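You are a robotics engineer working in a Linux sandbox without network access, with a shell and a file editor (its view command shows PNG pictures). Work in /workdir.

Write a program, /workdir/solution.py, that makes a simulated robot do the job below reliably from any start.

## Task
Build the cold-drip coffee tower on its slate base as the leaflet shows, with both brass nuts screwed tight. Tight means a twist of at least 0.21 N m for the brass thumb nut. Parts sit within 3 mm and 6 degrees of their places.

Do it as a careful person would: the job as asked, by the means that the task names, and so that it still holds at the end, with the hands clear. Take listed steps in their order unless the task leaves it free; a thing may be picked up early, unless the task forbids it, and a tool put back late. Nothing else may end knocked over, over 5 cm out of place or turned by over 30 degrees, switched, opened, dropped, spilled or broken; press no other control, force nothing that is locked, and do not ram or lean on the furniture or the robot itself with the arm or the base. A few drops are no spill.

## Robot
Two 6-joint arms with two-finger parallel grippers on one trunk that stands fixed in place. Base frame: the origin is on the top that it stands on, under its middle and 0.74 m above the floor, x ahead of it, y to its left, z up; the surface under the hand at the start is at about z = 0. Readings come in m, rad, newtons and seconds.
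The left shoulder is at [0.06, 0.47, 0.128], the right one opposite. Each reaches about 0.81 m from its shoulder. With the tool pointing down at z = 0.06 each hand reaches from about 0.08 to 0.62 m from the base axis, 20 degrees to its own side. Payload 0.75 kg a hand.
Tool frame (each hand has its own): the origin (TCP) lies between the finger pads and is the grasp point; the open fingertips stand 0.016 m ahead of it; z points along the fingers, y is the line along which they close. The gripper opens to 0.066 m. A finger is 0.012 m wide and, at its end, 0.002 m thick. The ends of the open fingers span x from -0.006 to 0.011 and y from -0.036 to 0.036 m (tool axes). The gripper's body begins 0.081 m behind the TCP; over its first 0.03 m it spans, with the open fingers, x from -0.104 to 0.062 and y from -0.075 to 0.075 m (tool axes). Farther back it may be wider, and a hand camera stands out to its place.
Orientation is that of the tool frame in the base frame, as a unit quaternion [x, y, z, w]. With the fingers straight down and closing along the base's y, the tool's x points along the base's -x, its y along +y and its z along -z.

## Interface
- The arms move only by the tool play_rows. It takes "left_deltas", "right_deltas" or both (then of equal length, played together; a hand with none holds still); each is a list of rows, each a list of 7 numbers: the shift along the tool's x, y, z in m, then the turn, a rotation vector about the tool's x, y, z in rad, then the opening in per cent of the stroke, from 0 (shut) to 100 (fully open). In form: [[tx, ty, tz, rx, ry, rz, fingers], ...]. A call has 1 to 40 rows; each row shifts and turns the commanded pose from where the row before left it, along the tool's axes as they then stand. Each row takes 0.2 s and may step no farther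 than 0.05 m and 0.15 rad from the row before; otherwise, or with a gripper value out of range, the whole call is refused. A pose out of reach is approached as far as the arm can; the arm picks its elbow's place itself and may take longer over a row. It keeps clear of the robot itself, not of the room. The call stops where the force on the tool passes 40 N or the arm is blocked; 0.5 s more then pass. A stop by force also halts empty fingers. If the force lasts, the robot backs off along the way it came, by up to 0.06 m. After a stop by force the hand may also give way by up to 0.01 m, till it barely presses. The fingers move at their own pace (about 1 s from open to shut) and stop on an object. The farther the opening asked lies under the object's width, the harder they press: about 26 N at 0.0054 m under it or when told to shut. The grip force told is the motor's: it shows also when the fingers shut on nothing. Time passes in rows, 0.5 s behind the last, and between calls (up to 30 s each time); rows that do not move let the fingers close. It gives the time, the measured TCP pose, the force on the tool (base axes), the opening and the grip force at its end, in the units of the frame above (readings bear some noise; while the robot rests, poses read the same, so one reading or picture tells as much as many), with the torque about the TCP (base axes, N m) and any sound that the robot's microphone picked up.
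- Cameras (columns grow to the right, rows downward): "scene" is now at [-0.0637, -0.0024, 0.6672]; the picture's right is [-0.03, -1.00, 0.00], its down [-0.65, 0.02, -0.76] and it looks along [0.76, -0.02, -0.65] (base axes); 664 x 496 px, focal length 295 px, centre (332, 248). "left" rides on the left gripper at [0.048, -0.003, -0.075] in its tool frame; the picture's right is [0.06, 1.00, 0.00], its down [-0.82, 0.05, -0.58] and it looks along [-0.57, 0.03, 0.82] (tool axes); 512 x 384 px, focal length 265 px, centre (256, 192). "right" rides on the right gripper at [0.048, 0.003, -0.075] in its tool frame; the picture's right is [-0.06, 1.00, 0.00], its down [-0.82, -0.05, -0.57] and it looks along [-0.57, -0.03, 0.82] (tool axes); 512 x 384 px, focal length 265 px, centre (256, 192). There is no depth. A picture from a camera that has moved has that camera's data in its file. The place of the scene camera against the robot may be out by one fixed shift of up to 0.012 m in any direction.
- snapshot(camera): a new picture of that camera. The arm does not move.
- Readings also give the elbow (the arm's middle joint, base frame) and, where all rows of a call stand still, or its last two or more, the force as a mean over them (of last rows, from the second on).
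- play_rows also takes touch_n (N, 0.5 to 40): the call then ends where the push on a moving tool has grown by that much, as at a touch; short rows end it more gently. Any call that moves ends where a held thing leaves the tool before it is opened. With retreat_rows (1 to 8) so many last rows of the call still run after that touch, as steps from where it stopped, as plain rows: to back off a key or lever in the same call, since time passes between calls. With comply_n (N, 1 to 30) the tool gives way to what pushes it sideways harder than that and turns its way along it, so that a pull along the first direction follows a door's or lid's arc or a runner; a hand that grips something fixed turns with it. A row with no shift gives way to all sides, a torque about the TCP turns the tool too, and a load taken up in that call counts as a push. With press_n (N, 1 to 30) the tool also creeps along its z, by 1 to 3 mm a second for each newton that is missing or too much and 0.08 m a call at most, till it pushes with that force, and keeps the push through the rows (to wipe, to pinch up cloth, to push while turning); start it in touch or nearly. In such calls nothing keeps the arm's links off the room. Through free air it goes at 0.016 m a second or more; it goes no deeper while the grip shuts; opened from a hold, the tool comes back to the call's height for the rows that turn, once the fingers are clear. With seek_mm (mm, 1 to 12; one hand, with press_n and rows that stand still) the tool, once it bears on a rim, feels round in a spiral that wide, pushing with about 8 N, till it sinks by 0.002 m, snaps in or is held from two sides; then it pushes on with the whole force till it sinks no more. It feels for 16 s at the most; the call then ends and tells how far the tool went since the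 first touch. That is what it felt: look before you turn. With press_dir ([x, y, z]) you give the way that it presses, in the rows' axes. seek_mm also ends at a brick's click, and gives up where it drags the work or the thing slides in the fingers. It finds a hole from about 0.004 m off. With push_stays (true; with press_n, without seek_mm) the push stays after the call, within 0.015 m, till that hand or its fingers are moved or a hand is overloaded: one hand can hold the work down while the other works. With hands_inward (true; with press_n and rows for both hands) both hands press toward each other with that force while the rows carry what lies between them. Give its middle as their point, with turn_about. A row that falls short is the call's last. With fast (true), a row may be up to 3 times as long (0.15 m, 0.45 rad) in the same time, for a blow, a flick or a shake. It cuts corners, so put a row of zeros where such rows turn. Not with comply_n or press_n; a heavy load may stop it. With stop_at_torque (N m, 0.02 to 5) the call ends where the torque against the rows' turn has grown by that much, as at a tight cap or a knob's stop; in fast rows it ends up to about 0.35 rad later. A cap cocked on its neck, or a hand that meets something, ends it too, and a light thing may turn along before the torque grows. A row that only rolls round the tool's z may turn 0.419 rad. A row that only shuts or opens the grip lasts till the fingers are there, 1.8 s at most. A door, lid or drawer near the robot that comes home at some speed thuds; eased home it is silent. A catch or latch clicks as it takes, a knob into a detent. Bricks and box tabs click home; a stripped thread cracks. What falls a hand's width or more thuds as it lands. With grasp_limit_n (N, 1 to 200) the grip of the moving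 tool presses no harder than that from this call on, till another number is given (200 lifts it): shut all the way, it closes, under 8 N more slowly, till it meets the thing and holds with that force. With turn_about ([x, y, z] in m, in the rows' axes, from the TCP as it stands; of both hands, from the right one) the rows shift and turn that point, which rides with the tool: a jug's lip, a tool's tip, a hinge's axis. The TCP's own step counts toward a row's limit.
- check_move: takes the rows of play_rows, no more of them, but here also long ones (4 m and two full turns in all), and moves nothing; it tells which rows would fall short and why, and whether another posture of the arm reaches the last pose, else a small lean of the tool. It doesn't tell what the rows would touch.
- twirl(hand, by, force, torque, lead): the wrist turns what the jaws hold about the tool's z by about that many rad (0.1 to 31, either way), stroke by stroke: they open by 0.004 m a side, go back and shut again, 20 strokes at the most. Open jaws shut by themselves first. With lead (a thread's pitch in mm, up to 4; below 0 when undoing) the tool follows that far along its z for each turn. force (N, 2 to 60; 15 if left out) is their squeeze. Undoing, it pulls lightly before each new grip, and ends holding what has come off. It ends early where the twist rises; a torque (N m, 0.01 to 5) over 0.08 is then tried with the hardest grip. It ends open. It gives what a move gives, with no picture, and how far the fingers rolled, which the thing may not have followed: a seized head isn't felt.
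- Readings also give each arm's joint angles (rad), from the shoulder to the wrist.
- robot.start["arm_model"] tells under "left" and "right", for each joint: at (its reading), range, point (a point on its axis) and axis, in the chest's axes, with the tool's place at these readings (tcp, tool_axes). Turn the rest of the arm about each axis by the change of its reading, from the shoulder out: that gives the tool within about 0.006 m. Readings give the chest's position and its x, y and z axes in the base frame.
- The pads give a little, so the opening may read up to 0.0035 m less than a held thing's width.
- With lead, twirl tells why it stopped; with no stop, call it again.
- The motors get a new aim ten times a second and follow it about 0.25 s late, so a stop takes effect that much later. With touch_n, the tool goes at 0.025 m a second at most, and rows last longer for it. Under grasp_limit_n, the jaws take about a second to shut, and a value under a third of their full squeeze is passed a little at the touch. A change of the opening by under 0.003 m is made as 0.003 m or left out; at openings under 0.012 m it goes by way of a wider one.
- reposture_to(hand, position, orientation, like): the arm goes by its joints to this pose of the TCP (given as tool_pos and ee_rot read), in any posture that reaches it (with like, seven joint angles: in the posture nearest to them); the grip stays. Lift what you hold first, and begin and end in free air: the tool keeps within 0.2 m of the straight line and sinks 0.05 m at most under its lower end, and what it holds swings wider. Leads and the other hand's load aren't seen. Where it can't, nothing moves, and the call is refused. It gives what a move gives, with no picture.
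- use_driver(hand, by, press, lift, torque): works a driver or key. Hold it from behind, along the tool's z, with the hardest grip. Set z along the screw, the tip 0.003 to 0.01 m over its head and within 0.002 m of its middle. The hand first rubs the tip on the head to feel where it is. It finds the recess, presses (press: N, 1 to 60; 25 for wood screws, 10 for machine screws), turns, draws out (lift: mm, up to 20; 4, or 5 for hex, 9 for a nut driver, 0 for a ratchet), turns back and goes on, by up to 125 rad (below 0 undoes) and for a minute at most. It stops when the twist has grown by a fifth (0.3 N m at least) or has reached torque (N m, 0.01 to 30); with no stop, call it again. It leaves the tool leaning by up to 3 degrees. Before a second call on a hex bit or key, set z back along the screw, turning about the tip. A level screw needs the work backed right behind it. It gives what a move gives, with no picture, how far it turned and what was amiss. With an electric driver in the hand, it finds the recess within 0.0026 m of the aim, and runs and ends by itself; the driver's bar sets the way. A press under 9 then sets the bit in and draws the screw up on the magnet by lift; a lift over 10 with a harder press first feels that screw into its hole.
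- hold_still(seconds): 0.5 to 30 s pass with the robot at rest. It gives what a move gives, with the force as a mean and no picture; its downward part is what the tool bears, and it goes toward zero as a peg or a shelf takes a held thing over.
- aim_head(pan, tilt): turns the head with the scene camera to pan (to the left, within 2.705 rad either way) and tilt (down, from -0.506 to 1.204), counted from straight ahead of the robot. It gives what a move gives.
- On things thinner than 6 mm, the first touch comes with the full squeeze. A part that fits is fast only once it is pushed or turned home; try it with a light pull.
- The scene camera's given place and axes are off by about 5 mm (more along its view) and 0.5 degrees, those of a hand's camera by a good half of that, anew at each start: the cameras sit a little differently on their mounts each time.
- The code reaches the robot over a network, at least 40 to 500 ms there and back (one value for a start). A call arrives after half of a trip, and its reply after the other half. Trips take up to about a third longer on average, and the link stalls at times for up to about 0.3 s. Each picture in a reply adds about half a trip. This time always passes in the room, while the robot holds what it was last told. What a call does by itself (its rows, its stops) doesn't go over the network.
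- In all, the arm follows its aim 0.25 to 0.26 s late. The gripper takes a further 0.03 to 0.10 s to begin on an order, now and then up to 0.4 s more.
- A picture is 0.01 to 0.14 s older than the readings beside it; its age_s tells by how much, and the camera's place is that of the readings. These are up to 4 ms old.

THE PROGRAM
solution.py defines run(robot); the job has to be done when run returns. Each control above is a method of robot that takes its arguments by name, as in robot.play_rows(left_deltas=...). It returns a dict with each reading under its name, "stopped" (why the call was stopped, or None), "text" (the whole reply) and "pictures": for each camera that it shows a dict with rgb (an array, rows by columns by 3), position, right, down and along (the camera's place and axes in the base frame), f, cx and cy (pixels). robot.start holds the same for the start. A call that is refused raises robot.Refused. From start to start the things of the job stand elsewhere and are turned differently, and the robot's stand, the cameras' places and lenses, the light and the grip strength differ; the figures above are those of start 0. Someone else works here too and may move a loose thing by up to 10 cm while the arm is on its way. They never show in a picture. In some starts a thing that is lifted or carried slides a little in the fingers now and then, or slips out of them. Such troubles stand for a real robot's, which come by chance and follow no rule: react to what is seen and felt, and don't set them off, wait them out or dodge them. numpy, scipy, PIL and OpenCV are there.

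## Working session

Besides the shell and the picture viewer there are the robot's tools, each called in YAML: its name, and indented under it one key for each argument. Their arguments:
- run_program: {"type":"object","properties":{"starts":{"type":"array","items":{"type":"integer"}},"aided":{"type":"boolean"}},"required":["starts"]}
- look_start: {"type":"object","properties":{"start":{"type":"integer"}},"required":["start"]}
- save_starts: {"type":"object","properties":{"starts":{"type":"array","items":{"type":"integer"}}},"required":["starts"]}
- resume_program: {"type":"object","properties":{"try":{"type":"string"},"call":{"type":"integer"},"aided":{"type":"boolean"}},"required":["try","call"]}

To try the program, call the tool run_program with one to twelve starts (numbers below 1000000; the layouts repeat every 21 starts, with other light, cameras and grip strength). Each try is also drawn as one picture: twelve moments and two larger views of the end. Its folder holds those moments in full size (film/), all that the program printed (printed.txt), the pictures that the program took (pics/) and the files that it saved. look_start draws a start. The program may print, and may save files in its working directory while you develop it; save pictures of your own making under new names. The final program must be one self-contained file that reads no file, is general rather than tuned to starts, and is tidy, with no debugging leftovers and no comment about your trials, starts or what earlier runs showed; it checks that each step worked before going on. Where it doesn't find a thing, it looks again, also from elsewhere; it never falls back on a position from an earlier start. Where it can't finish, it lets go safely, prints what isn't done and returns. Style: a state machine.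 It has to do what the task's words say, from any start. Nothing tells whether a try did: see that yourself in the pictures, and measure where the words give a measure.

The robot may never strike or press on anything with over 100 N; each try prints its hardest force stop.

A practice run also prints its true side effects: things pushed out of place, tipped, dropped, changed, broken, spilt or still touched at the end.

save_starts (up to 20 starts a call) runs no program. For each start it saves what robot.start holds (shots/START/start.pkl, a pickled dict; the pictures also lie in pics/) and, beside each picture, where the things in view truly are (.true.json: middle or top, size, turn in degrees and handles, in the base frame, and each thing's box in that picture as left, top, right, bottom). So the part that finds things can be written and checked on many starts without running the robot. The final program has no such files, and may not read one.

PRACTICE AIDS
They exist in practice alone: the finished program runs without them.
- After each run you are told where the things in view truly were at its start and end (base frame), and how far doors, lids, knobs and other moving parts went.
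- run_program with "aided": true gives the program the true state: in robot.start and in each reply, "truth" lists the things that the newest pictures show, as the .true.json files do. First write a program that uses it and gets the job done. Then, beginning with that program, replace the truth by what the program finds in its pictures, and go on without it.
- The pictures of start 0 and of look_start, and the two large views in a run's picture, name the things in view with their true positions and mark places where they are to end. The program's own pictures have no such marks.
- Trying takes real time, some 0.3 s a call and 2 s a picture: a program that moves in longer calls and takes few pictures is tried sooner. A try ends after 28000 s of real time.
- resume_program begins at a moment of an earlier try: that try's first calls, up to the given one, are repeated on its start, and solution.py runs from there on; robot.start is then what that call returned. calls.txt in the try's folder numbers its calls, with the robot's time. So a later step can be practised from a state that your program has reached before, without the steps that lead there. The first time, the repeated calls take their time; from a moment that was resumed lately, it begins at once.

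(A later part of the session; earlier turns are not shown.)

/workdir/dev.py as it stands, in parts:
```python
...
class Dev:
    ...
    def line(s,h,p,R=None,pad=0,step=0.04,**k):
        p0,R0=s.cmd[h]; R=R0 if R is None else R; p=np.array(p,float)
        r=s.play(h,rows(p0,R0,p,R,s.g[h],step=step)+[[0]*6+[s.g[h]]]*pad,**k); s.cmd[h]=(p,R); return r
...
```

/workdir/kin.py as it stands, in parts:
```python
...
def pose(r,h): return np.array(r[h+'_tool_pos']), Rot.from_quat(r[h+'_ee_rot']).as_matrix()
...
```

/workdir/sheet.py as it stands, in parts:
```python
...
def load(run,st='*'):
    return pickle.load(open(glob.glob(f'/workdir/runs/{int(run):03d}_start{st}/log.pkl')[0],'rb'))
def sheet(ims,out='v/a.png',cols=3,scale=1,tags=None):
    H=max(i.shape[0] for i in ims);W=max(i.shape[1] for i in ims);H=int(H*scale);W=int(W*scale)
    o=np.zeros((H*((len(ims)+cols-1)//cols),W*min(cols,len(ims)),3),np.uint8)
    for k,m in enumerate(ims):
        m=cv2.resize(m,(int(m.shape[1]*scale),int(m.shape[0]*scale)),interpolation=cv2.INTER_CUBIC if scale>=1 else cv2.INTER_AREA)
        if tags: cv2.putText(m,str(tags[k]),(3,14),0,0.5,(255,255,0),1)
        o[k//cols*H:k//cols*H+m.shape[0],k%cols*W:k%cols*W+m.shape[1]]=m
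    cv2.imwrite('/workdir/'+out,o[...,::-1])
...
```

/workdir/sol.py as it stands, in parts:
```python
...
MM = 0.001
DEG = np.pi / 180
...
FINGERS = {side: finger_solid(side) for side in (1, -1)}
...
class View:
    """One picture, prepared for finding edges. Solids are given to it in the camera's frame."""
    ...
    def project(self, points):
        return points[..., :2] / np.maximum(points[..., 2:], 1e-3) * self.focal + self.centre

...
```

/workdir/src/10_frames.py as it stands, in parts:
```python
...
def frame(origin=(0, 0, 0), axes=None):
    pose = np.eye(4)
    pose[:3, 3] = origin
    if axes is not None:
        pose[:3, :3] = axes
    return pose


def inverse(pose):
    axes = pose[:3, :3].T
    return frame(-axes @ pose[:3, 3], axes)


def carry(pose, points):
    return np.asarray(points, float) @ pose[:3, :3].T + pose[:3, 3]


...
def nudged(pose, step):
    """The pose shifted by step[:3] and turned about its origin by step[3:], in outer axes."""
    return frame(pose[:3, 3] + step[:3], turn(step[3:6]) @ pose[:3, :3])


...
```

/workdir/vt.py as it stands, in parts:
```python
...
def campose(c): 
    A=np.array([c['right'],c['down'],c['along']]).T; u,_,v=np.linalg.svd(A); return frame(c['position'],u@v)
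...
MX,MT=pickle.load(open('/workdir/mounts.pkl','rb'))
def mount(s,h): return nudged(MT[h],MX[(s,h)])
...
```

```bash
cd /workdir && cat sheet.py vt.py fingercal.py camerr.py tab.py solution.py; ls -la runs/*/log.pkl v pics shots/0 shots/0/pics; nproc; free -g
```

```text
import sys,pickle,glob,numpy as np,cv2
def load(run,st='*'):
    return pickle.load(open(glob.glob(f'/workdir/runs/{int(run):03d}_start{st}/log.pkl')[0],'rb'))
def sheet(ims,out='v/a.png',cols=3,scale=1,tags=None):
    H=max(i.shape[0] for i in ims);W=max(i.shape[1] for i in ims);H=int(H*scale);W=int(W*scale)
    o=np.zeros((H*((len(ims)+cols-1)//cols),W*min(cols,len(ims)),3),np.uint8)
    for k,m in enumerate(ims):
        m=cv2.resize(m,(int(m.shape[1]*scale),int(m.shape[0]*scale)),interpolation=cv2.INTER_CUBIC if scale>=1 else cv2.INTER_AREA)
        if tags: cv2.putText(m,str(tags[k]),(3,14),0,0.5,(255,255,0),1)
        o[k//cols*H:k//cols*H+m.shape[0],k%cols*W:k%cols*W+m.shape[1]]=m
    cv2.imwrite('/workdir/'+out,o[...,::-1])
if __name__=='__main__':
    L=load(sys.argv[1]); idx=eval(sys.argv[2]); cols=int(sys.argv[3]) if len(sys.argv)>3 else 3; sc=float(sys.argv[4]) if len(sys.argv)>4 else 1
    idx=[i for i in idx if i<len(L)]
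    up=lambda e:np.ascontiguousarray(e['pic']['rgb'][::-1,::-1] if e['pic']['down'][2]>0 else e['pic']['rgb'])
    sheet([up(L[i]) for i in idx],sys.argv[5] if len(sys.argv)>5 else 'v/a.png',cols,sc,[f"{i} {L[i]['tag']}" for i in idx])
# offline vision tools
from sol import *
import pickle,json,glob
from sheet import sheet,load
import kin
np.set_printoptions(precision=2,suppress=True,linewidth=200)
def campose(c): 
    A=np.array([c['right'],c['down'],c['along']]).T; u,_,v=np.linalg.svd(A); return frame(c['position'],u@v)
def fingers(mount,w):
    return [(FINGERS[s],inverse(mount)@frame((0,s*w/2,0))) for s in (1,-1)]
def draw(view,traces,scale=1,gamma=0.7,cols=None):
    m=cv2.resize((255*(view.rgb/255.)**gamma).astype(np.uint8),None,fx=scale,fy=scale,interpolation=cv2.INTER_CUBIC)
    for k,t in enumerate(traces):
        for p,b in zip(t.pixels,t.border):
            x,y=np.round((p+.5)*scale-.5).astype(int)
            if 0<=x<m.shape[1] and 0<=y<m.shape[0]: m[y:y+1+(scale>2),x:x+1+(scale>2)]=(0,255,0) if b else (255,0,255)
    return m
MX,MT=pickle.load(open('/workdir/mounts.pkl','rb'))
def mount(s,h): return nudged(MT[h],MX[(s,h)])
def ortho(view,cam,P,z,xr,yr,s=4):
    xs=np.arange(xr[0],xr[1],1/s); ys=np.arange(yr[1],yr[0],-1/s); X,Y=np.meshgrid(xs,ys)
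    Q=np.stack([X,Y,X*0+z],-1)*MM; u=view.project(carry(inverse(cam)@P,Q.reshape(-1,3))).reshape(*X.shape,2).astype(np.float32)
    m=cv2.remap((255*(view.rgb/255.)**.7).astype(np.uint8),u,None,cv2.INTER_CUBIC)
    for x in range(int(np.ceil(xr[0]/10))*10,xr[1],10):
        m[::6,int((x-xr[0])*s)]=(0,255,255)
        if x%20==0: cv2.putText(m,str(x),(int((x-xr[0])*s)+1,12),0,.4,(0,0,255),1)
    for y in range(int(np.floor(yr[0]/10))*10+10,yr[1]+1,10):
        m[int((yr[1]-y)*s),::6]=(0,255,255)
        if y%20==0: cv2.putText(m,str(y),(0,int((yr[1]-y)*s)-1),0,.4,(0,0,255),1)
    return m
def register(e,s,W,n=12):
    h=e['cam']; v=View(e['pic']); tool=campose(e['pic'])@inverse(MT[h]); M=mount(s,h); scr=fingers(M,e['r'][h+'_gripper_width'])
    S=[Sighting(v,so,(lambda x,P=P:inverse(nudged(tool,x)@M)@P),scr) for so,P in W]; best=None
    for k in range(n):
        x0=np.r_[0,0,0,np.random.default_rng(k).normal(size=3)*2*DEG*(k>0)]
        x,C,tr=fit(S,[.008]*3+[.06]*3,x0,reaches=(24,14,8,4,2)); sc=sum(a*b for a,b in (t.support() for t in tr))
        if best is None or sc>best[0]: best=sc,x,C,tr
    return v,nudged(tool,best[1])@M,best
W0=[(BASE,frame((.469,-.029,0),rot_z(146*DEG))),(BOARD,frame((.481,-.306,0),rot_z(93*DEG))),(BOARD,frame((.492,.249,0),rot_z(92*DEG)))]
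from sol import *
import pickle
from kin import pose
from scipy.optimize import least_squares
from sheet import *
np.set_printoptions(precision=2,suppress=True,linewidth=200)
D=[]
def add(key,h,r,c):
    p,R=pose(r,h)
    T=inverse(frame(p,R))@frame(c['position'],np.array([c['right'],c['down'],c['along']]).T)
    D.append(dict(key=key,h=h,T=T,v=View(c),w=r[h+'_gripper_width']))
for s in range(20):
    d=pickle.load(open(f'shots/{s}/start.pkl','rb'))
    for h in ('left','right'): add((s,h),h,d,d['pictures'][h])
L=load(6)
for i in (8,9,10): add((0,'right'),'right',L[i]['r'],L[i]['pic'])
for d in D:
    d['T']=[e for e in D if e['h']==d['h']][0]['T']
keys=sorted({d['key'] for d in D})
# finger (+y side), y measured from the half opening. A: near tip corner, B: far tip corner, C far inner edge, Dd near outer edge
th=np.array([8.,0,15, -3,15, -16,0,  16,12.])
def segs(th,w):
    A=np.array([th[0],th[1],th[2]]);B=np.array([th[3],th[1],th[4]]);C=np.array([th[5],th[6],-30]);Dd=np.array([th[7],th[8],-20])
    A2=A+[0,1.5,0]
    out=[]
    for sg in(1,-1):
        for a,b,t in ((A,B,np.linspace(.25,.8,6)),(B,C,np.linspace(.05,.9,25)),(A2,Dd,np.linspace(.06,.8,25))):
            P=(a+(b-a)*t[:,None]+[0,w*500,0])*[1,sg,1]*MM; out.append(np.c_[P,np.tile(unit(b-a)*[1,sg,1],(len(t),1))])
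    return np.vstack(out)
X={k:np.zeros(6) for k in keys}
def proj(d,th,x):
    S=segs(th,d['w']); T=inverse(nudged(d['T'],x)); u=d['v'].project(carry(T,S[:,:3])); u2=d['v'].project(carry(T,S[:,:3]+S[:,3:]*1e-3))
    return u,unit(u2-u)[:,::-1]*(1,-1)
def measure(d,u,n,R):
    t=np.arange(-R,R+1.); g=(u[:,None]+n[:,None]*t[:,None]).astype(np.float32)
    im=np.log(cv2.GaussianBlur(d['v'].rgb.astype(np.float32).mean(2),(0,0),0.8)+60)
    pr=cv2.remap(im,g,None,cv2.INTER_LINEAR,borderMode=cv2.BORDER_REPLICATE)
    sign=np.r_[[1]*6,[1]*25,[-1]*25]; sign=np.r_[sign,-sign]
    gr=(pr[:,2:]-pr[:,:-2])*sign[:,None]*SG
    k=gr[:,1:-1].argmax(1)+1; i=np.arange(len(u)); a,b,c=gr[i,k-1],gr[i,k],gr[i,k+1]
    return u+n*(t[1:-1][k]+np.clip(0.5*(c-a)/(2*b-a-c+1e-9),-1,1))[:,None], (b>0.12)&(u>3).all(1)&(u<[508,380]).all(1)
u,n=proj(D[0],th,np.zeros(6)); SG=1 if n[10,0]<0 else -1
for it,R in enumerate((30,20,10,5,4,3)):
    M=[]
    for d in D:
        u,n=proj(d,th,X[d['key']]); M.append((*measure(d,u,n,R),n))
    def res(z):
        t=z[:9]; r=[]
        for d,(m,ok,n) in zip(D,M):
            k=keys.index(d['key']); u,_=proj(d,t,z[9+6*k:15+6*k]*[MM,MM,MM,DEG,DEG,DEG]); r.append(((u-m)*n).sum(1)*ok/2)
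        return np.concatenate(r+[(z[9:].reshape(-1,6)/[3,3,3,.3,.3,.3]).ravel()*.5,[(t[1])*.3]])
    z=np.r_[th,np.concatenate([X[k]/[MM,MM,MM,DEG,DEG,DEG] for k in keys])]
    sp=np.zeros((len(res(z)),len(z)),bool); sp[:,:9]=1
    for j,d in enumerate(D):
        k=keys.index(d['key']); sp[112*j:112*j+112,9+6*k:15+6*k]=1
    sp[112*len(D)+np.arange(len(z)-9),9+np.arange(len(z)-9)]=1
    o=least_squares(res,z,loss='soft_l1',f_scale=.3,jac_sparsity=sp,max_nfev=15); z=o.x; th=z[:9]
    for k,key in enumerate(keys): X[key]=z[9+6*k:15+6*k]*[MM,MM,MM,DEG,DEG,DEG]
    print(R,th,np.median(abs(o.fun[:112*len(D)]))*2)
Z=z[9:].reshape(-1,6)
for h in('left','right'):
    m=[k[1]==h for k in keys]; print(h,Z[m].mean(0),Z[m].std(0),abs(Z[m]).max(0))
print(Z[:6],Z[-2:])
ims=[]
for d in D[:3]+D[-3:]:
    m=(255*(d['v'].rgb/255.)**.5).astype(np.uint8); u,n=proj(d,th,X[d['key']])
    for p in u: cv2.circle(m,tuple(np.round(p).astype(int)),1,(0,255,0),-1)
    ims.append(m)
sheet(ims)
pickle.dump((X,{d['h']:d['T'] for d in D}),open('mounts.pkl','wb'))
from vt import *
W={0:[(BASE,frame((.469,-.029,0),rot_z(146*DEG))),(BOARD,frame((.481,-.306,0),rot_z(93*DEG))),(BOARD,frame((.492,.249,0),rot_z(92*DEG)))],
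   19:[(BASE,frame((.485,-.042,0),rot_z(161*DEG))),(BOARD,frame((.478,-.321,0),rot_z(108*DEG))),(BOARD,frame((.484,.247,0),rot_z(92*DEG)))]}
out={}
for s in (0,19):
    L=load(8,s); ims=[]; out[s]=[]
    for i,e in enumerate(L):
        h=e['cam']; v=View(e['pic']); q=kin.q6(e['r'],h); tool=campose(e['pic'])@inverse(MT[h]); M=mount(s,h); scr=fingers(M,.0659)
        S=[Sighting(v,so,(lambda x,P=P:inverse(nudged(tool,x)@M)@P),scr) for so,P in W[s]]
        best=None
        for k in range(6):
            x0=np.r_[0,0,0,np.random.default_rng(k).normal(size=3)*2*DEG*(k>0)]
            x,C,tr=fit(S,[.008]*3+[.06]*3,x0,reaches=(24,14,8,4,2)); sc=sum(a*b for a,b in (t.support() for t in tr))
            if best is None or sc>best[0]: best=sc,x,C,tr
        sc,x,C,tr=best; tot=sum(t.support()[1] for t in tr)
        print(s,i,h[0],q,'mm',x[:3]*1000,'deg(tool)',tool[:3,:3].T@x[3:]/DEG,'sd',(np.sqrt(np.diag(C))*[1e3,1e3,1e3,57,57,57]).max().round(1),'%.2f %d'%(sc/max(tot,1),tot))
        out[s].append((h,q,tool,x,C,sc/max(tot,1)))
        ims.append(draw(v,tr))
    if s==0: sheet(ims[:4]+ims[22:27])
pickle.dump(out,open('camerr.pkl','wb'))
import json,glob,pickle,collections
allr=collections.defaultdict(list)
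for s in range(20):
    th={}
    for c in ['scene','left','right']:
        for t in json.load(open(f'shots/{s}/pics/000_{c}.true.json'))['things']:
            th[(t['name'],tuple(t['centre']))]=t
    for k,t in th.items():
        allr[k[0]].append((s,t['centre'],t['yaw'],t['tilt'],t['size'],t['foot_top_z'],{a:b for a,b in t.items() if a not in('name','centre','yaw','tilt','size','foot_top_z','box')}))
for n,l in allr.items():
    print(n)
    for r in l: print('  ',*r)
for s in range(20):
    d=pickle.load(open(f'shots/{s}/start.pkl','rb'))
    print(s,d['left_tool_pos'],d['right_tool_pos'],d['text'].split('\n')[-1],d['pictures']['scene']['position'],d['pictures']['scene']['f'],d['pictures']['left']['f'],d['pictures']['right']['f'],d['arm_model']['left']['point'][0])
import sys; sys.path.insert(0,'/workdir')
from dev import *
def run(robot):
    d=Dev(robot); rec=[]; h='right'
    def note(tag):
        rec.append((tag,h,d.cmd[h],{k:v for k,v in d.r.items() if k not in('pictures','text','truth')}))
    try:
        P=np.array([0.47,-0.2,0.2]); R0=toolR(azim(h,P),rad(30))
        d.joint(h,P,R0); note('go')
        for step in (0.045,0.01):
            for k in range(4):
                for tag,q in (('up',P),('side',P+[0.05,0.05,0]),('down',P+[0,0,-0.08])):
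                    d.line(h,q,R0,step=step,pad=1); note(tag+str(step))
        rng=np.random.default_rng(0)
        for h,T0 in (('right',np.array([0.48,-0.15,0.02])),('left',np.array([0.48,0.1,0.02]))):
            n=0
            while n<22:
                T=T0+rng.uniform(-1,1,3)*[0.06,0.1,0]
                roll=rng.choice([0,0,1,2]); tilt=rng.uniform(-5,35) if roll==0 else rng.uniform(10,70)
                roll=[0,rng.uniform(-100,100),rng.choice([-150,150])][roll]
                if roll!=0 and abs(roll)<=100: tilt=rng.uniform(0,30)
                R=toolR(azim(h,T)+rad(rng.uniform(-25,25)),rad(tilt),rad(roll))
                p,R=d.view(h,T,rng.uniform(0.22,0.3),R,(256,110))
                s=ik(h,p,R)
                if not s or abs(s[0][3])>1.2 or s[0][2]<0.5 or s[0][4]>2.1 or p[2]<0.13 or p[0]<0.36 or (p-R[:,2]*0.2)[0]<0.3: continue
                d.joint(h,p,R); note('rand'); d.snap(h,'rand'); n+=1
            d.joint(h,SH[h]*[1,1,0]+[0.3,0,0.25],toolR(0,0))
    finally:
        d.save(); pickle.dump(rec,open('rec.pkl','wb'))
-rw-r--r-- 1 agent agent 16030693 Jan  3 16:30 runs/005_start0/log.pkl
-rw-r--r-- 1 agent agent 10888876 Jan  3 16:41 runs/006_start0/log.pkl
-rw-r--r-- 1 agent agent        5 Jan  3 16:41 runs/007_start0/log.pkl
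-rw-r--r-- 1 agent agent  2975854 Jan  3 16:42 runs/007_start7/log.pkl
-rw-r--r-- 1 agent agent 26123928 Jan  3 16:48 runs/008_start0/log.pkl
-rw-r--r-- 1 agent agent 26123954 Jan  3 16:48 runs/008_start19/log.pkl

pics:
total 8
drwxr-xr-x 2 agent agent 4096 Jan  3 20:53 .
drwxr-xr-x 9 agent agent 4096 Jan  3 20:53 ..

shots/0:
total 2136
drwxr-xr-x  3 agent agent    4096 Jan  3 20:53 .
drwxr-xr-x 22 agent agent    4096 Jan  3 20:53 ..
drwxr-xr-x  2 agent agent    4096 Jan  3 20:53 pics
-rw-r--r--  1 agent agent 2172454 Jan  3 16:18 start.pkl

shots/0/pics:
total 1120
drwxr-xr-x 2 agent agent   4096 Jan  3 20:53 .
drwxr-xr-x 3 agent agent   4096 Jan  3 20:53 ..
-rw-r--r-- 1 agent agent    197 Jan  1  1970 000_left.json
-rw-r--r-- 1 agent agent 293575 Jan  1  1970 000_left.png
-rw-r--r-- 1 agent agent   2694 Jan  1  1970 000_left.true.json
-rw-r--r-- 1 agent agent    201 Jan  1  1970 000_right.json
-rw-r--r-- 1 agent agent 277228 Jan  1  1970 000_right.png
-rw-r--r-- 1 agent agent   2695 Jan  1  1970 000_right.true.json
-rw-r--r-- 1 agent agent    200 Jan  1  1970 000_scene.json
-rw-r--r-- 1 agent agent 537580 Jan  1  1970 000_scene.png
-rw-r--r-- 1 agent agent   2789 Jan  1  1970 000_scene.true.json

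v:
total 6276
drwxr-xr-x 2 agent agent    4096 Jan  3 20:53 .
drwxr-xr-x 9 agent agent    4096 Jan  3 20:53 ..
-rw-r--r-- 1 agent agent 1253539 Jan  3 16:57 a.png
-rw-r--r-- 1 agent agent 2597333 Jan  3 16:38 b.png
-rw-r--r-- 1 agent agent 2557858 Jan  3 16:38 c.png
2
               total        used        free      shared  buff/cache   available
Mem:               3           0           3           0           0           3
Swap:              0           0           0
```

View /workdir/start0/pics/000_scene.png

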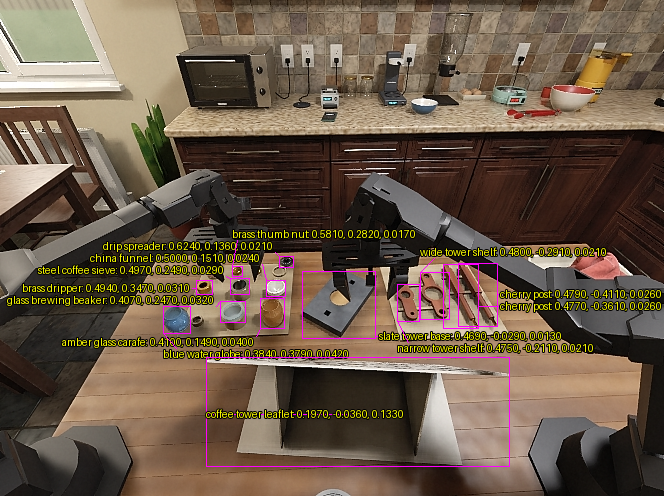

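```bash
cd /workdir && python3 -c "
from sheet import *
L=load(5)
for i,e in enumerate(L): print(i,e['cam'],e['tag'],np.round(e['pic']['position'],3))
" && python3 sheet.py 5 "list(range(0,12))" 4 0.9 v/a.png && python3 sheet.py 5 "list(range(12,27))" 4 0.9 v/b.png
```

```text
0 right post [ 0.482 -0.408  0.226]
1 right post [ 0.355 -0.424  0.138]
2 right wide [ 0.481 -0.288  0.221]
3 right wide [ 0.364 -0.334  0.132]
4 right narrow [ 0.364 -0.273  0.137]
5 right postend [ 0.379 -0.387  0.155]
6 right postend [ 0.541 -0.385  0.152]
7 right side [ 0.426 -0.534  0.133]
8 right side [ 0.458 -0.424  0.136]
9 right base [ 0.402 -0.096  0.193]
10 right base [ 0.386 -0.112  0.11 ]
11 right leaflet [ 0.274 -0.169  0.31 ]
12 right leaflet [ 0.271 -0.063  0.312]
13 right leaflet [ 0.312 -0.169  0.227]
14 right leaflet [ 0.31  -0.061  0.235]
15 left carafe [0.35  0.202 0.176]
16 left funnel [0.432 0.198 0.155]
17 left nut [0.507 0.256 0.147]
18 left sieve [0.426 0.285 0.153]
19 left beaker [0.338 0.289 0.159]
20 left water globe [0.307 0.399 0.17 ]
21 left dripper [0.414 0.368 0.161]
22 left stopper [0.501 0.364 0.15 ]
23 left leaflet [0.279 0.124 0.3  ]
24 left leaflet [0.272 0.028 0.306]
25 left leaflet [0.325 0.136 0.199]
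26 left leaflet [0.325 0.048 0.205]
```

View /workdir/v/a.png

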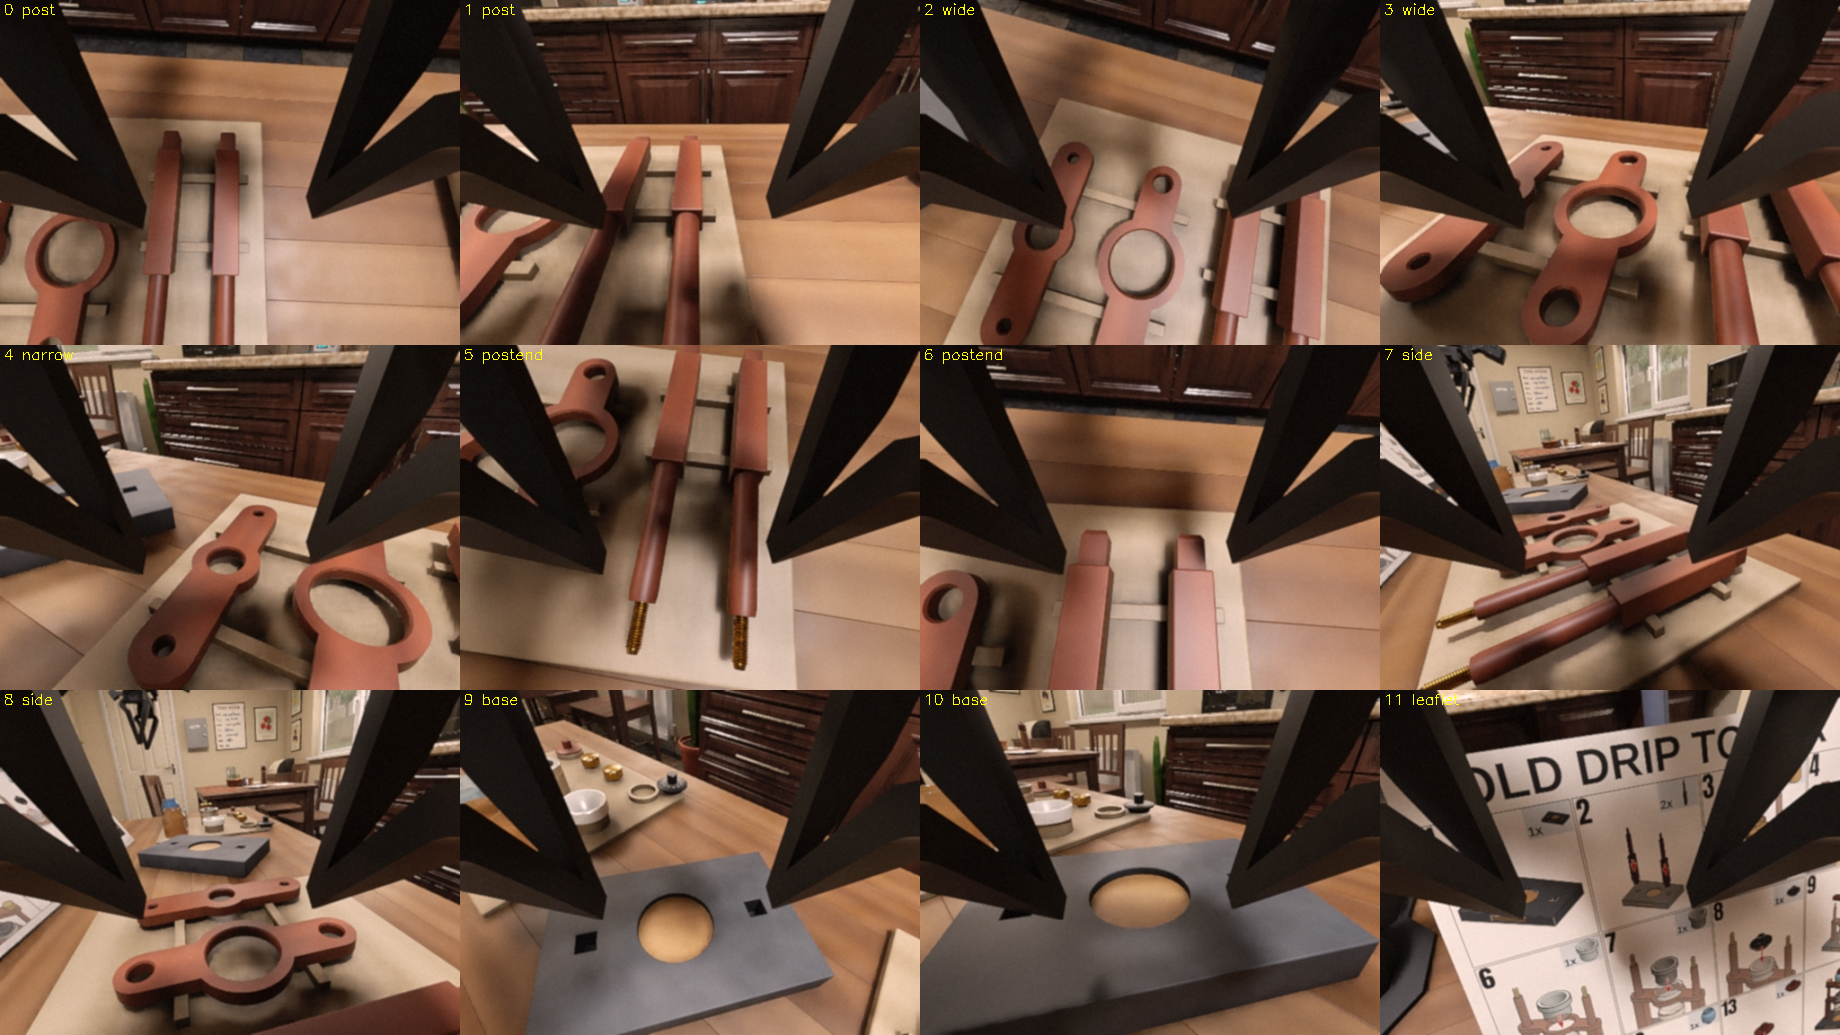

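View /workdir/v/b.png

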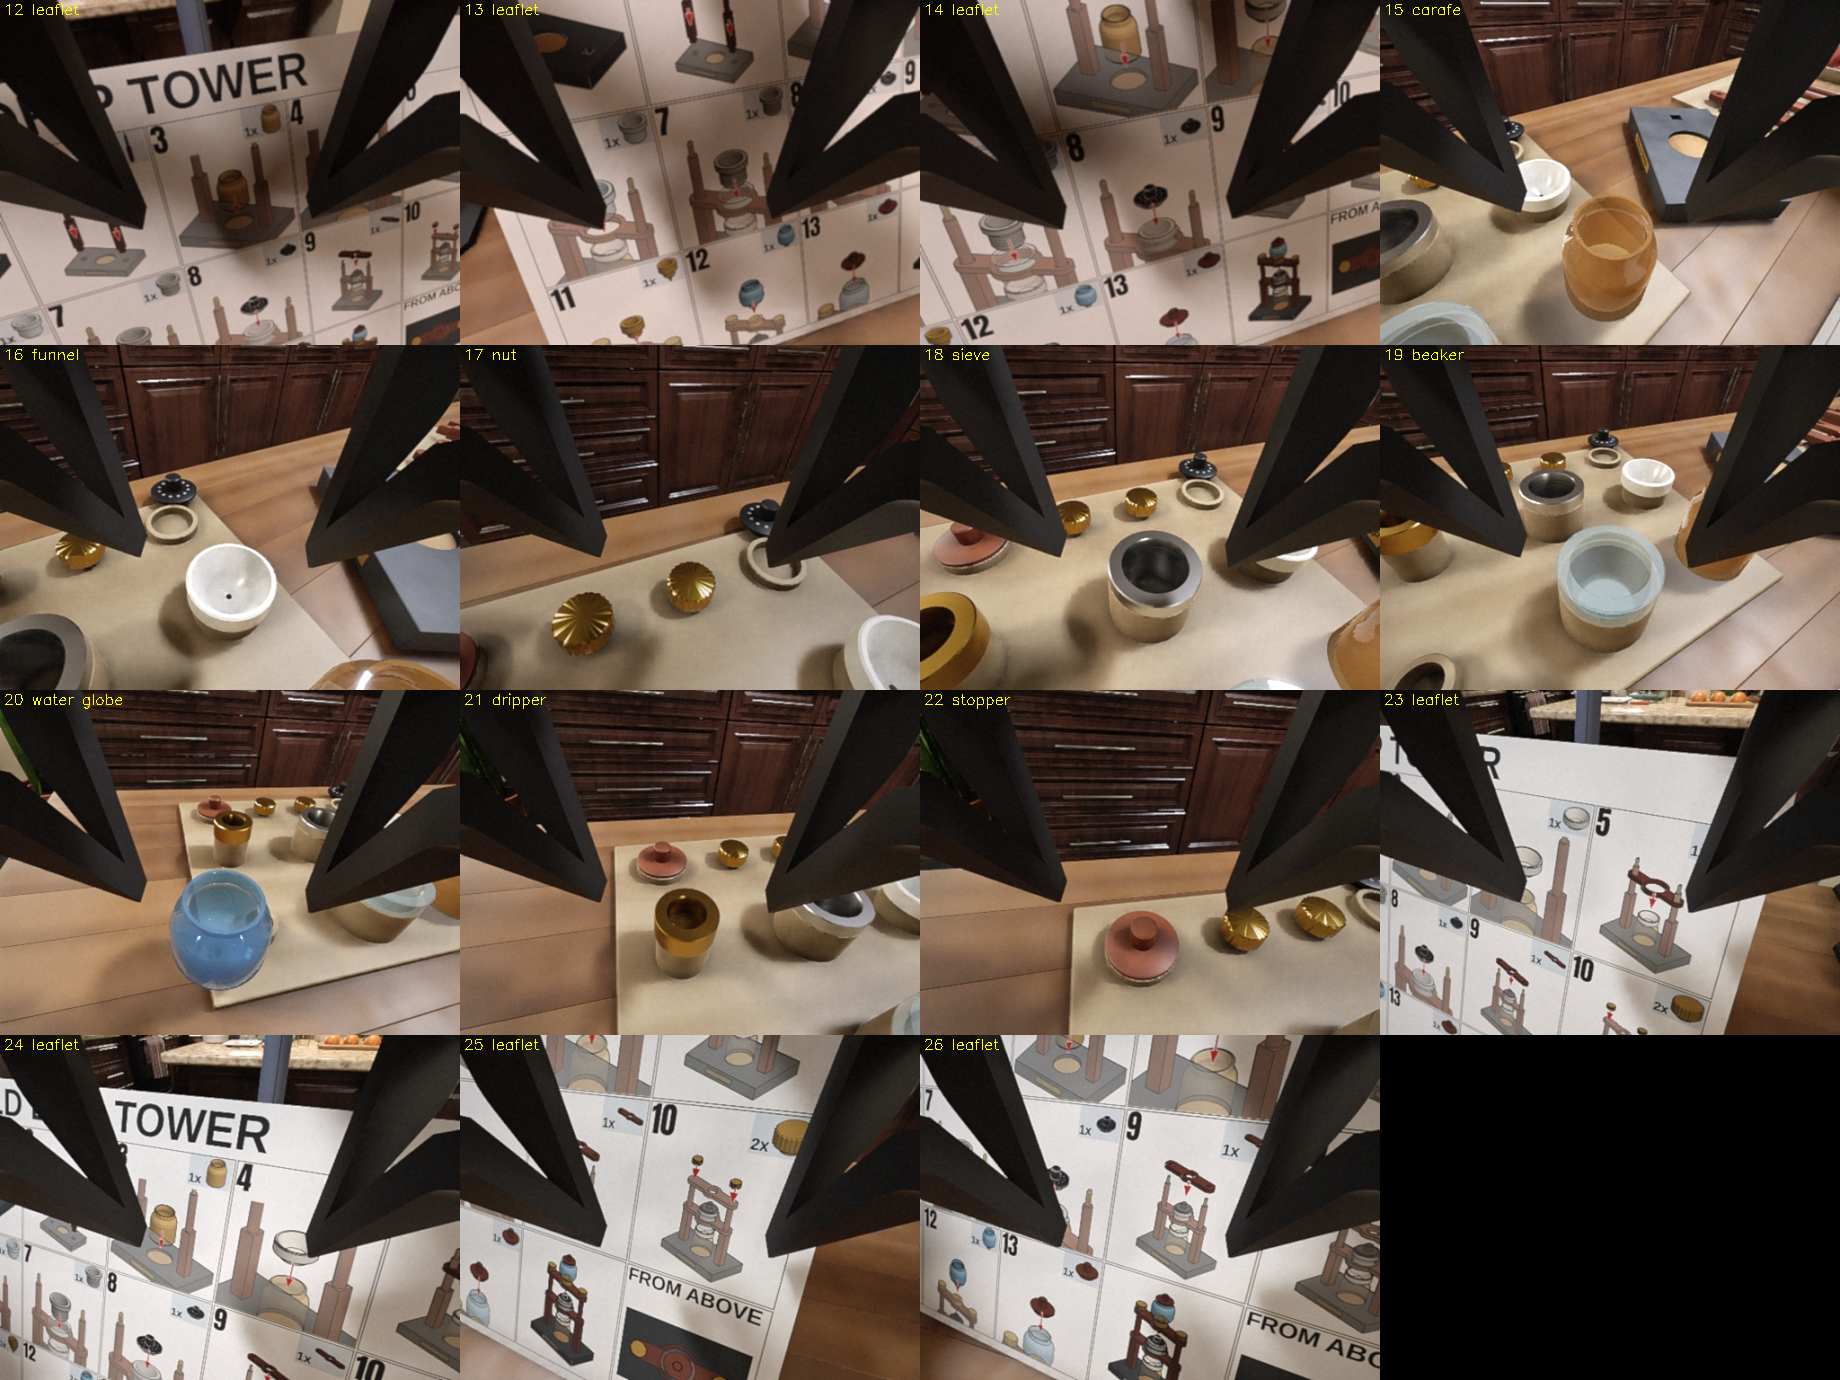

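```bash
cd /workdir && python3 -c "
from sheet import *
L=load(6)
for i,e in enumerate(L): print(i,e['cam'],e['tag'],np.round(e['pic']['position'],3))
" && python3 sheet.py 6 "list(range(0,8))" 4 0.9 v/a.png
```

```text
0 left roll0 [0.246 0.19  0.256]
1 left roll45 [0.246 0.19  0.256]
2 left roll90 [0.246 0.19  0.256]
3 left roll135 [0.246 0.19  0.256]
4 left roll-90 [0.246 0.19  0.256]
5 left closed [0.246 0.19  0.256]
6 right closed [ 0.454 -0.085  0.203]
7 left closed [0.246 0.19  0.256]
8 right g25 [ 0.385 -0.084  0.201]
9 right g50 [ 0.385 -0.084  0.203]
10 right g75 [ 0.386 -0.084  0.202]
11 right g100 [ 0.386 -0.084  0.202]
12 right above [ 0.42  -0.078  0.14 ]
13 right touch [ 0.421 -0.077  0.101]
14 left touch [0.246 0.189 0.256]
15 scene  [-0.064 -0.002  0.667]
16 scene  [-0.064 -0.002  0.667]
```

View /workdir/v/a.png

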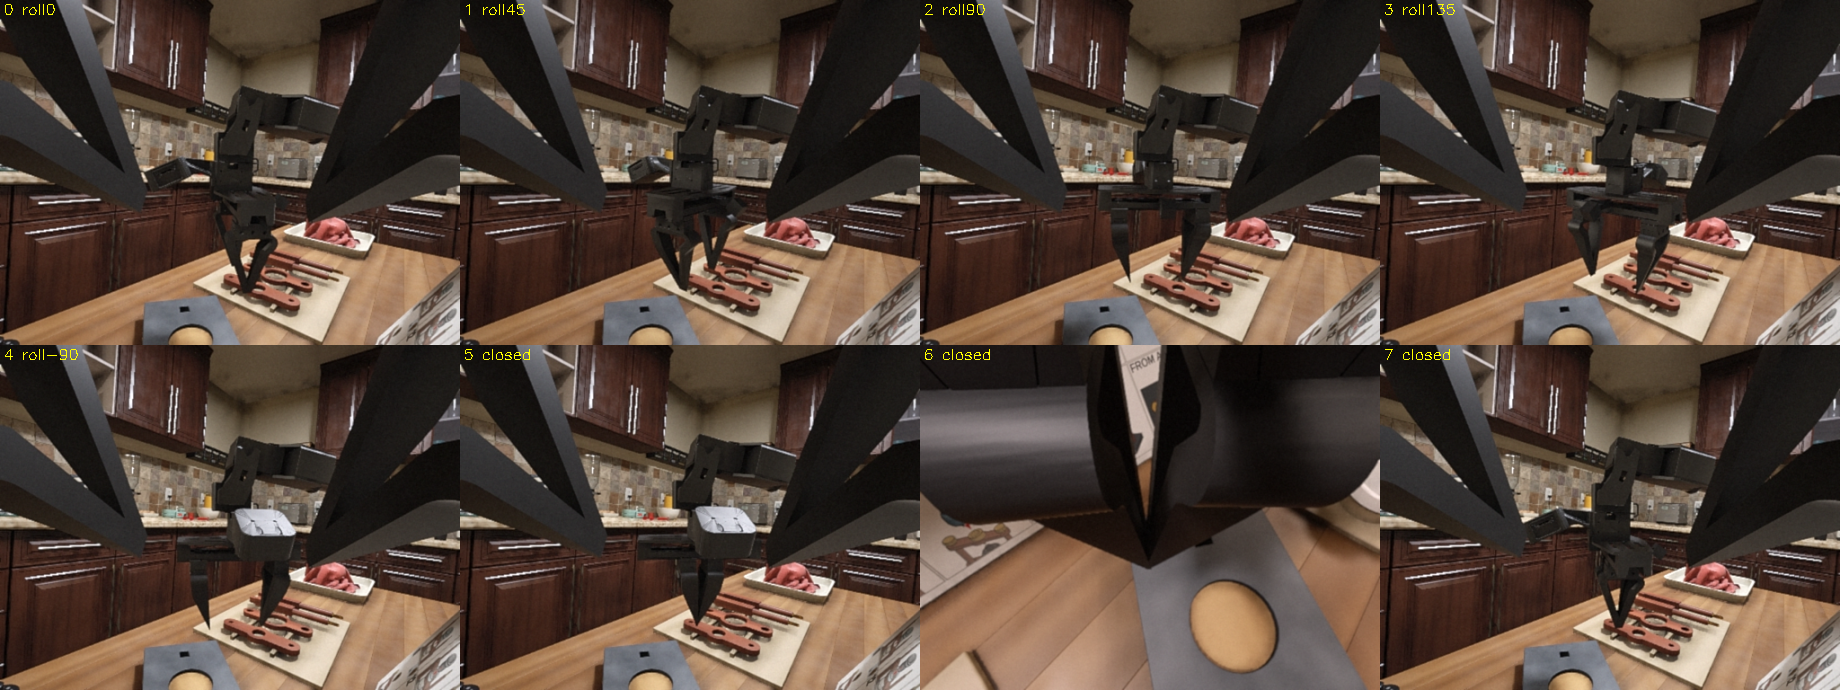

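```bash
cd /workdir && cat > t1.py <<'E'
from vt import *
from scipy.optimize import least_squares
L=load(6)
B=[((-32,-75,-111),(32,75,-81)),((-22,-30,-150),(28,30,-111)),((-104,-22,-130),(-58,22,-86)),((-62,-22,-140),(-20,22,-118)),((38,-14,-95),(62,14,-70)),((-25,-30,-215),(25,30,-150))]
def tool(e): 
    p,R=kin.pose(e['r'],'right'); return frame(p,R)
def cam(e): return campose(e['pic'])@inverse(MT['left'])@mount(0,'left')
# fingertip clicks (in flipped 0.9 image)
clicks={2:[(1129-920,281),(1183-920,280)],4:[(209,628-345),(262,625-345)],5:[(696-460,627-345)],7:[(1618-1380,627-345)]}
ims=[]
for i in (0,1,2,3,4,7):
    e=L[i]; v=View(e['pic']); T=inverse(cam(e))@tool(e)
    w=e['r']['right_gripper_width']
    tips=v.project(carry(T,np.array([[4.6,w*500,16],[4.6,-w*500,16]])*MM))
    if i in clicks: print(i,([511,383]-tips)*.9,clicks[i])
    T=inverse(cam(e))@nudged(tool(e),np.r_[-.013,-.003,.004,np.array([0,0,0])*DEG])
    m=cv2.resize((255*(v.rgb/255.)**.5).astype(np.uint8),None,fx=3,fy=3,interpolation=cv2.INTER_CUBIC)
    for lo,hi in B:
        c=np.array([(x,y,z) for x in(lo[0],hi[0]) for y in (lo[1],hi[1]) for z in (lo[2],hi[2])])*MM
        u=np.round(v.project(carry(T,c))*3+1).astype(int)
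        for a in range(8):
            for b in (1,2,4):
                if not a&b: cv2.line(m,tuple(u[a]),tuple(u[a|b]),(0,255,0),1)
    for s in (1,-1):
        u=np.round(v.project(carry(T,FINGERS[s].corners+[0,s*w/2,0]))*3+1).astype(int)
        cv2.polylines(m,[cv2.convexHull(u)],True,(255,255,0))
    ims.append(np.ascontiguousarray(m[::-1,::-1][200:1030,430:1100]))
sheet(ims,scale=0.9)
E
python3 t1.py
```

```text
2 [[202.83 285.44]
 [256.44 282.6 ]] [(209, 281), (263, 280)]
4 [[254.18 284.5 ]
 [202.14 287.7 ]] [(209, 283), (262, 280)]
7 [[233.26 287.81]
 [233.26 287.81]] [(238, 282)]
```

View /workdir/v/a.png

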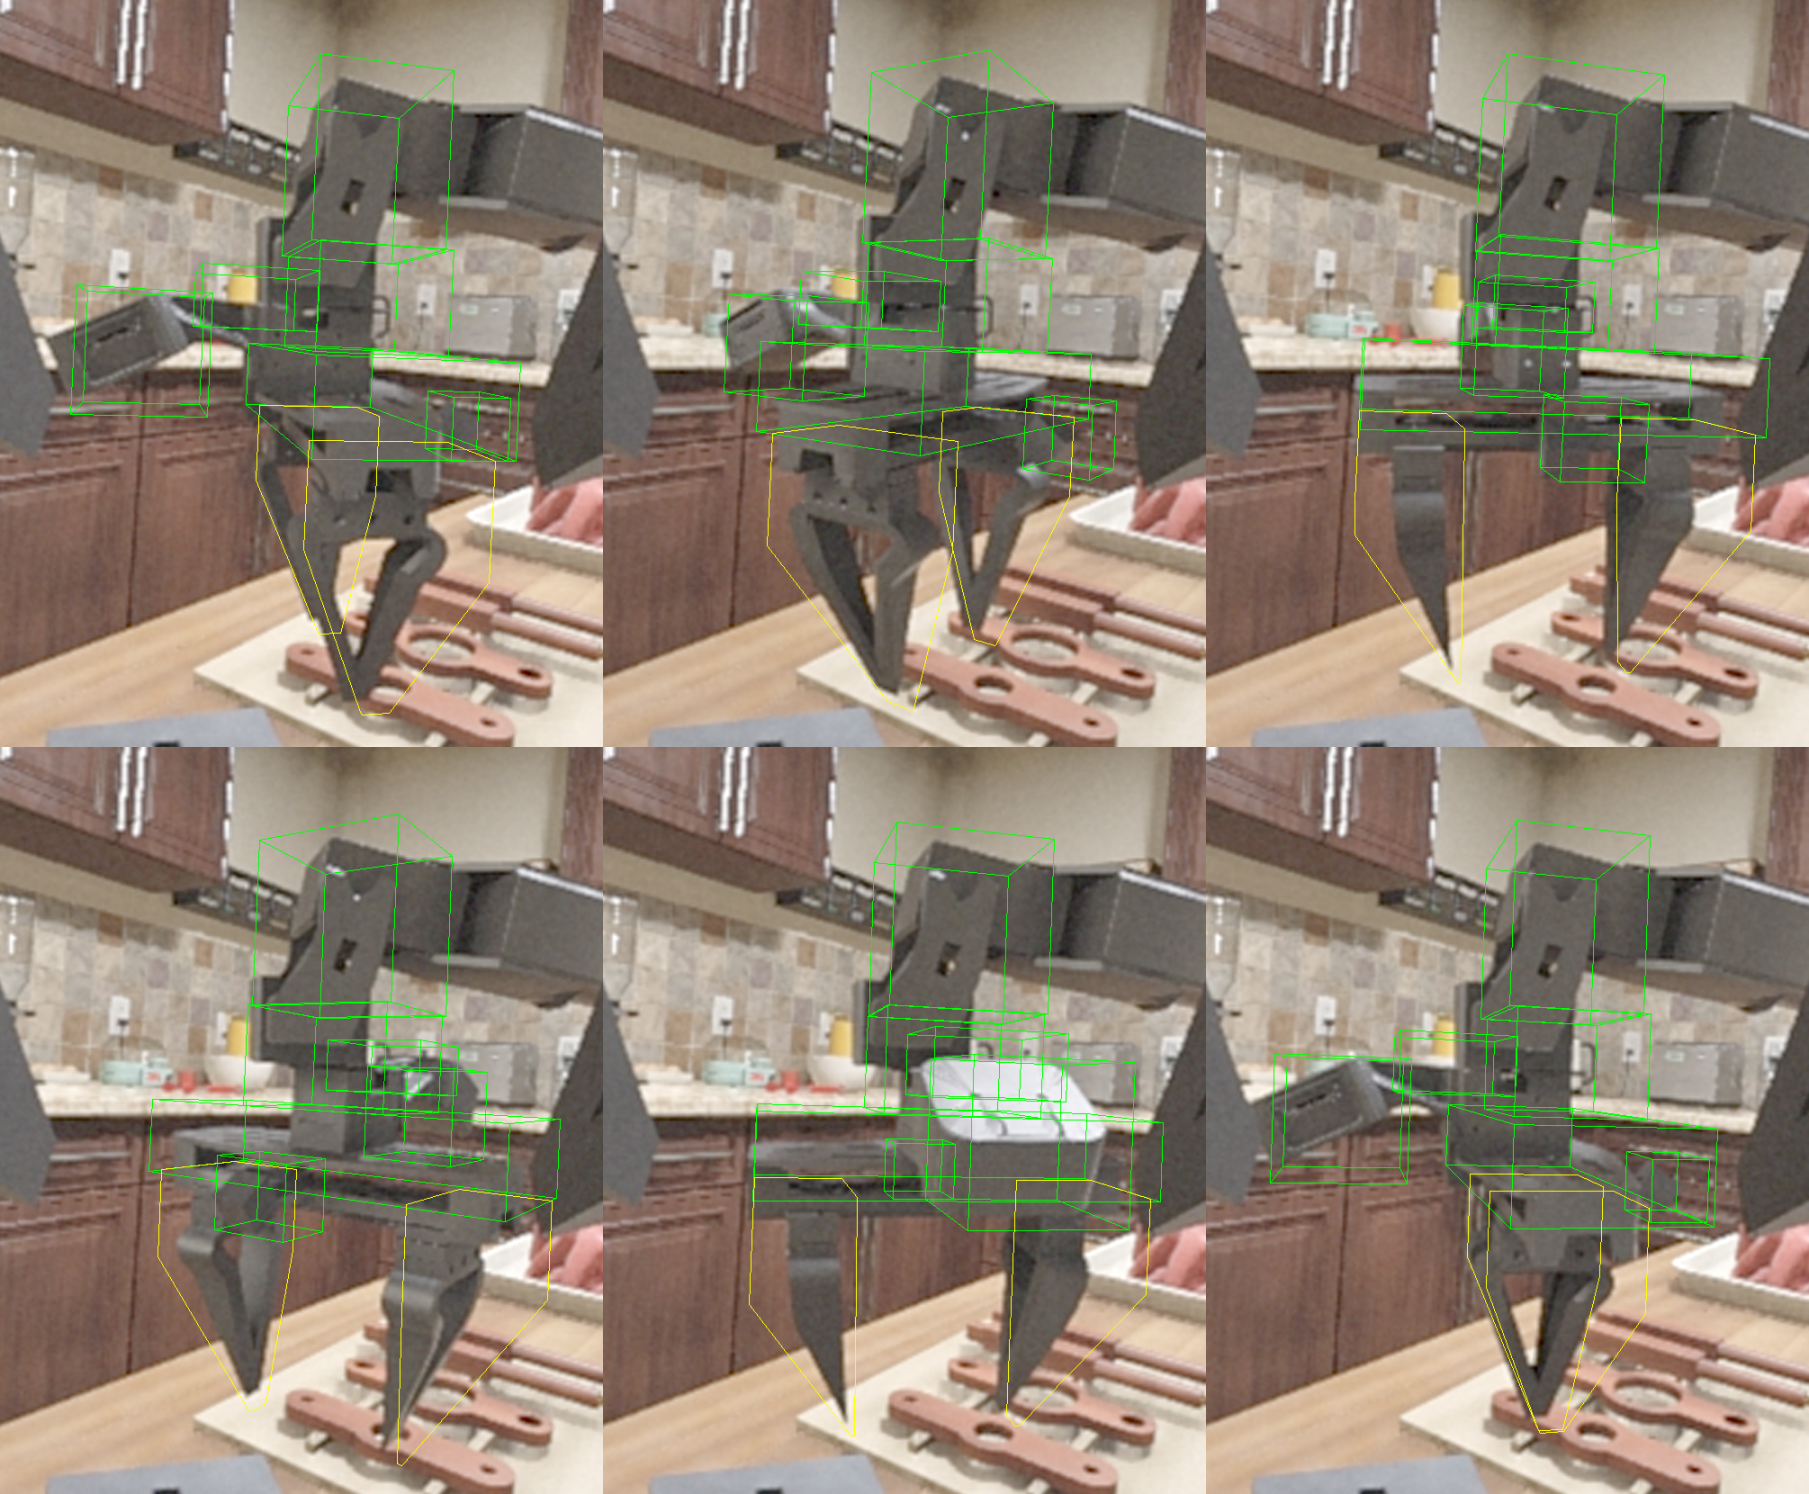

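```bash
cd /workdir && cat > t1.py <<'E'
from vt import *
from scipy.optimize import least_squares
L=load(6)
B=[((-20,-66,-100),(20,66,-78)),((-20,-20,-160),(20,20,-98)),((-104,-23,-132),(-54,23,-90)),((-62,-20,-132),(-18,20,-112)),((38,-8,-92),(60,14,-72)),((-26,-24,-215),(22,24,-130))]
FI=np.array([(9.6,0,16),(-0.4,0,16),(9.6,1.6,16),(-0.4,1.6,16),(16.6,17,-20),(-13.5,17,-20),(23,5,-50),(-23,5,-50),(23,23,-42),(-22,23,-42),(20,5,-78),(-20,5,-78),(20,22,-78),(-20,22,-78)])*MM
def tool(e): 
    p,R=kin.pose(e['r'],'right'); return frame(p,R)
def cam(e): return campose(e['pic'])@inverse(MT['left'])@mount(0,'left')
cl={0:[(355,703)],1:[(887-603,692),(980-603,617)],2:[(1451-1206,668),(1614-1206,660)],3:[(255,1393-747),(385,1447-747)],4:[(847-603,1421-747),(1005-603,1410-747)],7:[(1540-1206,1420-747)]}
def res(x):
    r=[]
    for i,c in cl.items():
        e=L[i]; v=V[i]; w=e['r']['right_gripper_width']; T=inverse(cam(e))@nudged(tool(e),x)
        t=(([511,383]-v.project(carry(T,np.array([[4.6,w*500,16],[4.6,-w*500,16]])*MM)))*3+1-[430,200])*.9
        for p in c: r+=list(min(t-p,key=np.linalg.norm))
    e=L[0];t=(([511,383]-V[0].project(carry(inverse(cam(e))@nudged(tool(e),x),np.array([0,0,-.2]))))*3+1-[430,200])*.9
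    return np.r_[r,t[0]-352,x/([.01]*3+[.05]*3)]
V={i:View(L[i]['pic']) for i in cl}
o=least_squares(res,np.zeros(6)); print(o.x*[1e3,1e3,1e3,57,57,57],o.fun)
ims=[]
for i in (0,1,2,3,4,7):
    e=L[i]; v=V[i]
    w=e['r']['right_gripper_width']
    T=inverse(cam(e))@nudged(tool(e),o.x)
    m=cv2.resize((255*(v.rgb/255.)**.5).astype(np.uint8),None,fx=3,fy=3,interpolation=cv2.INTER_CUBIC)
    for lo,hi in B:
        c=np.array([(x,y,z) for x in(lo[0],hi[0]) for y in (lo[1],hi[1]) for z in (lo[2],hi[2])])*MM
        u=np.round(v.project(carry(T,c))*3+1).astype(int)
        for a in range(8):
            for b in (1,2,4):
                if not a&b: cv2.line(m,tuple(u[a]),tuple(u[a|b]),(0,255,0),1)
    for s in (1,-1):
        u=np.round(v.project(carry(T,(FI+[0,w/2,0])*[1,s,1]))*3+1).astype(int)
        cv2.polylines(m,[cv2.convexHull(u)],True,(255,255,0))
    ims.append(np.ascontiguousarray(m[::-1,::-1][200:1030,430:1100]))
sheet(ims,scale=0.75)
E
python3 t1.py
```

```text
[-6.92 -5.12  5.43 -4.37 -2.77 -3.55] [ 2.39  1.68  0.76  3.48 -0.99 10.66 -0.57 -4.57 -2.15 -3.61 -0.18 -1.17  3.18  3.59 -0.82 -5.48 -2.32 -2.31  1.81 -2.34 -1.81 -0.69 -0.51  0.54 -1.53 -0.97 -1.25]
```

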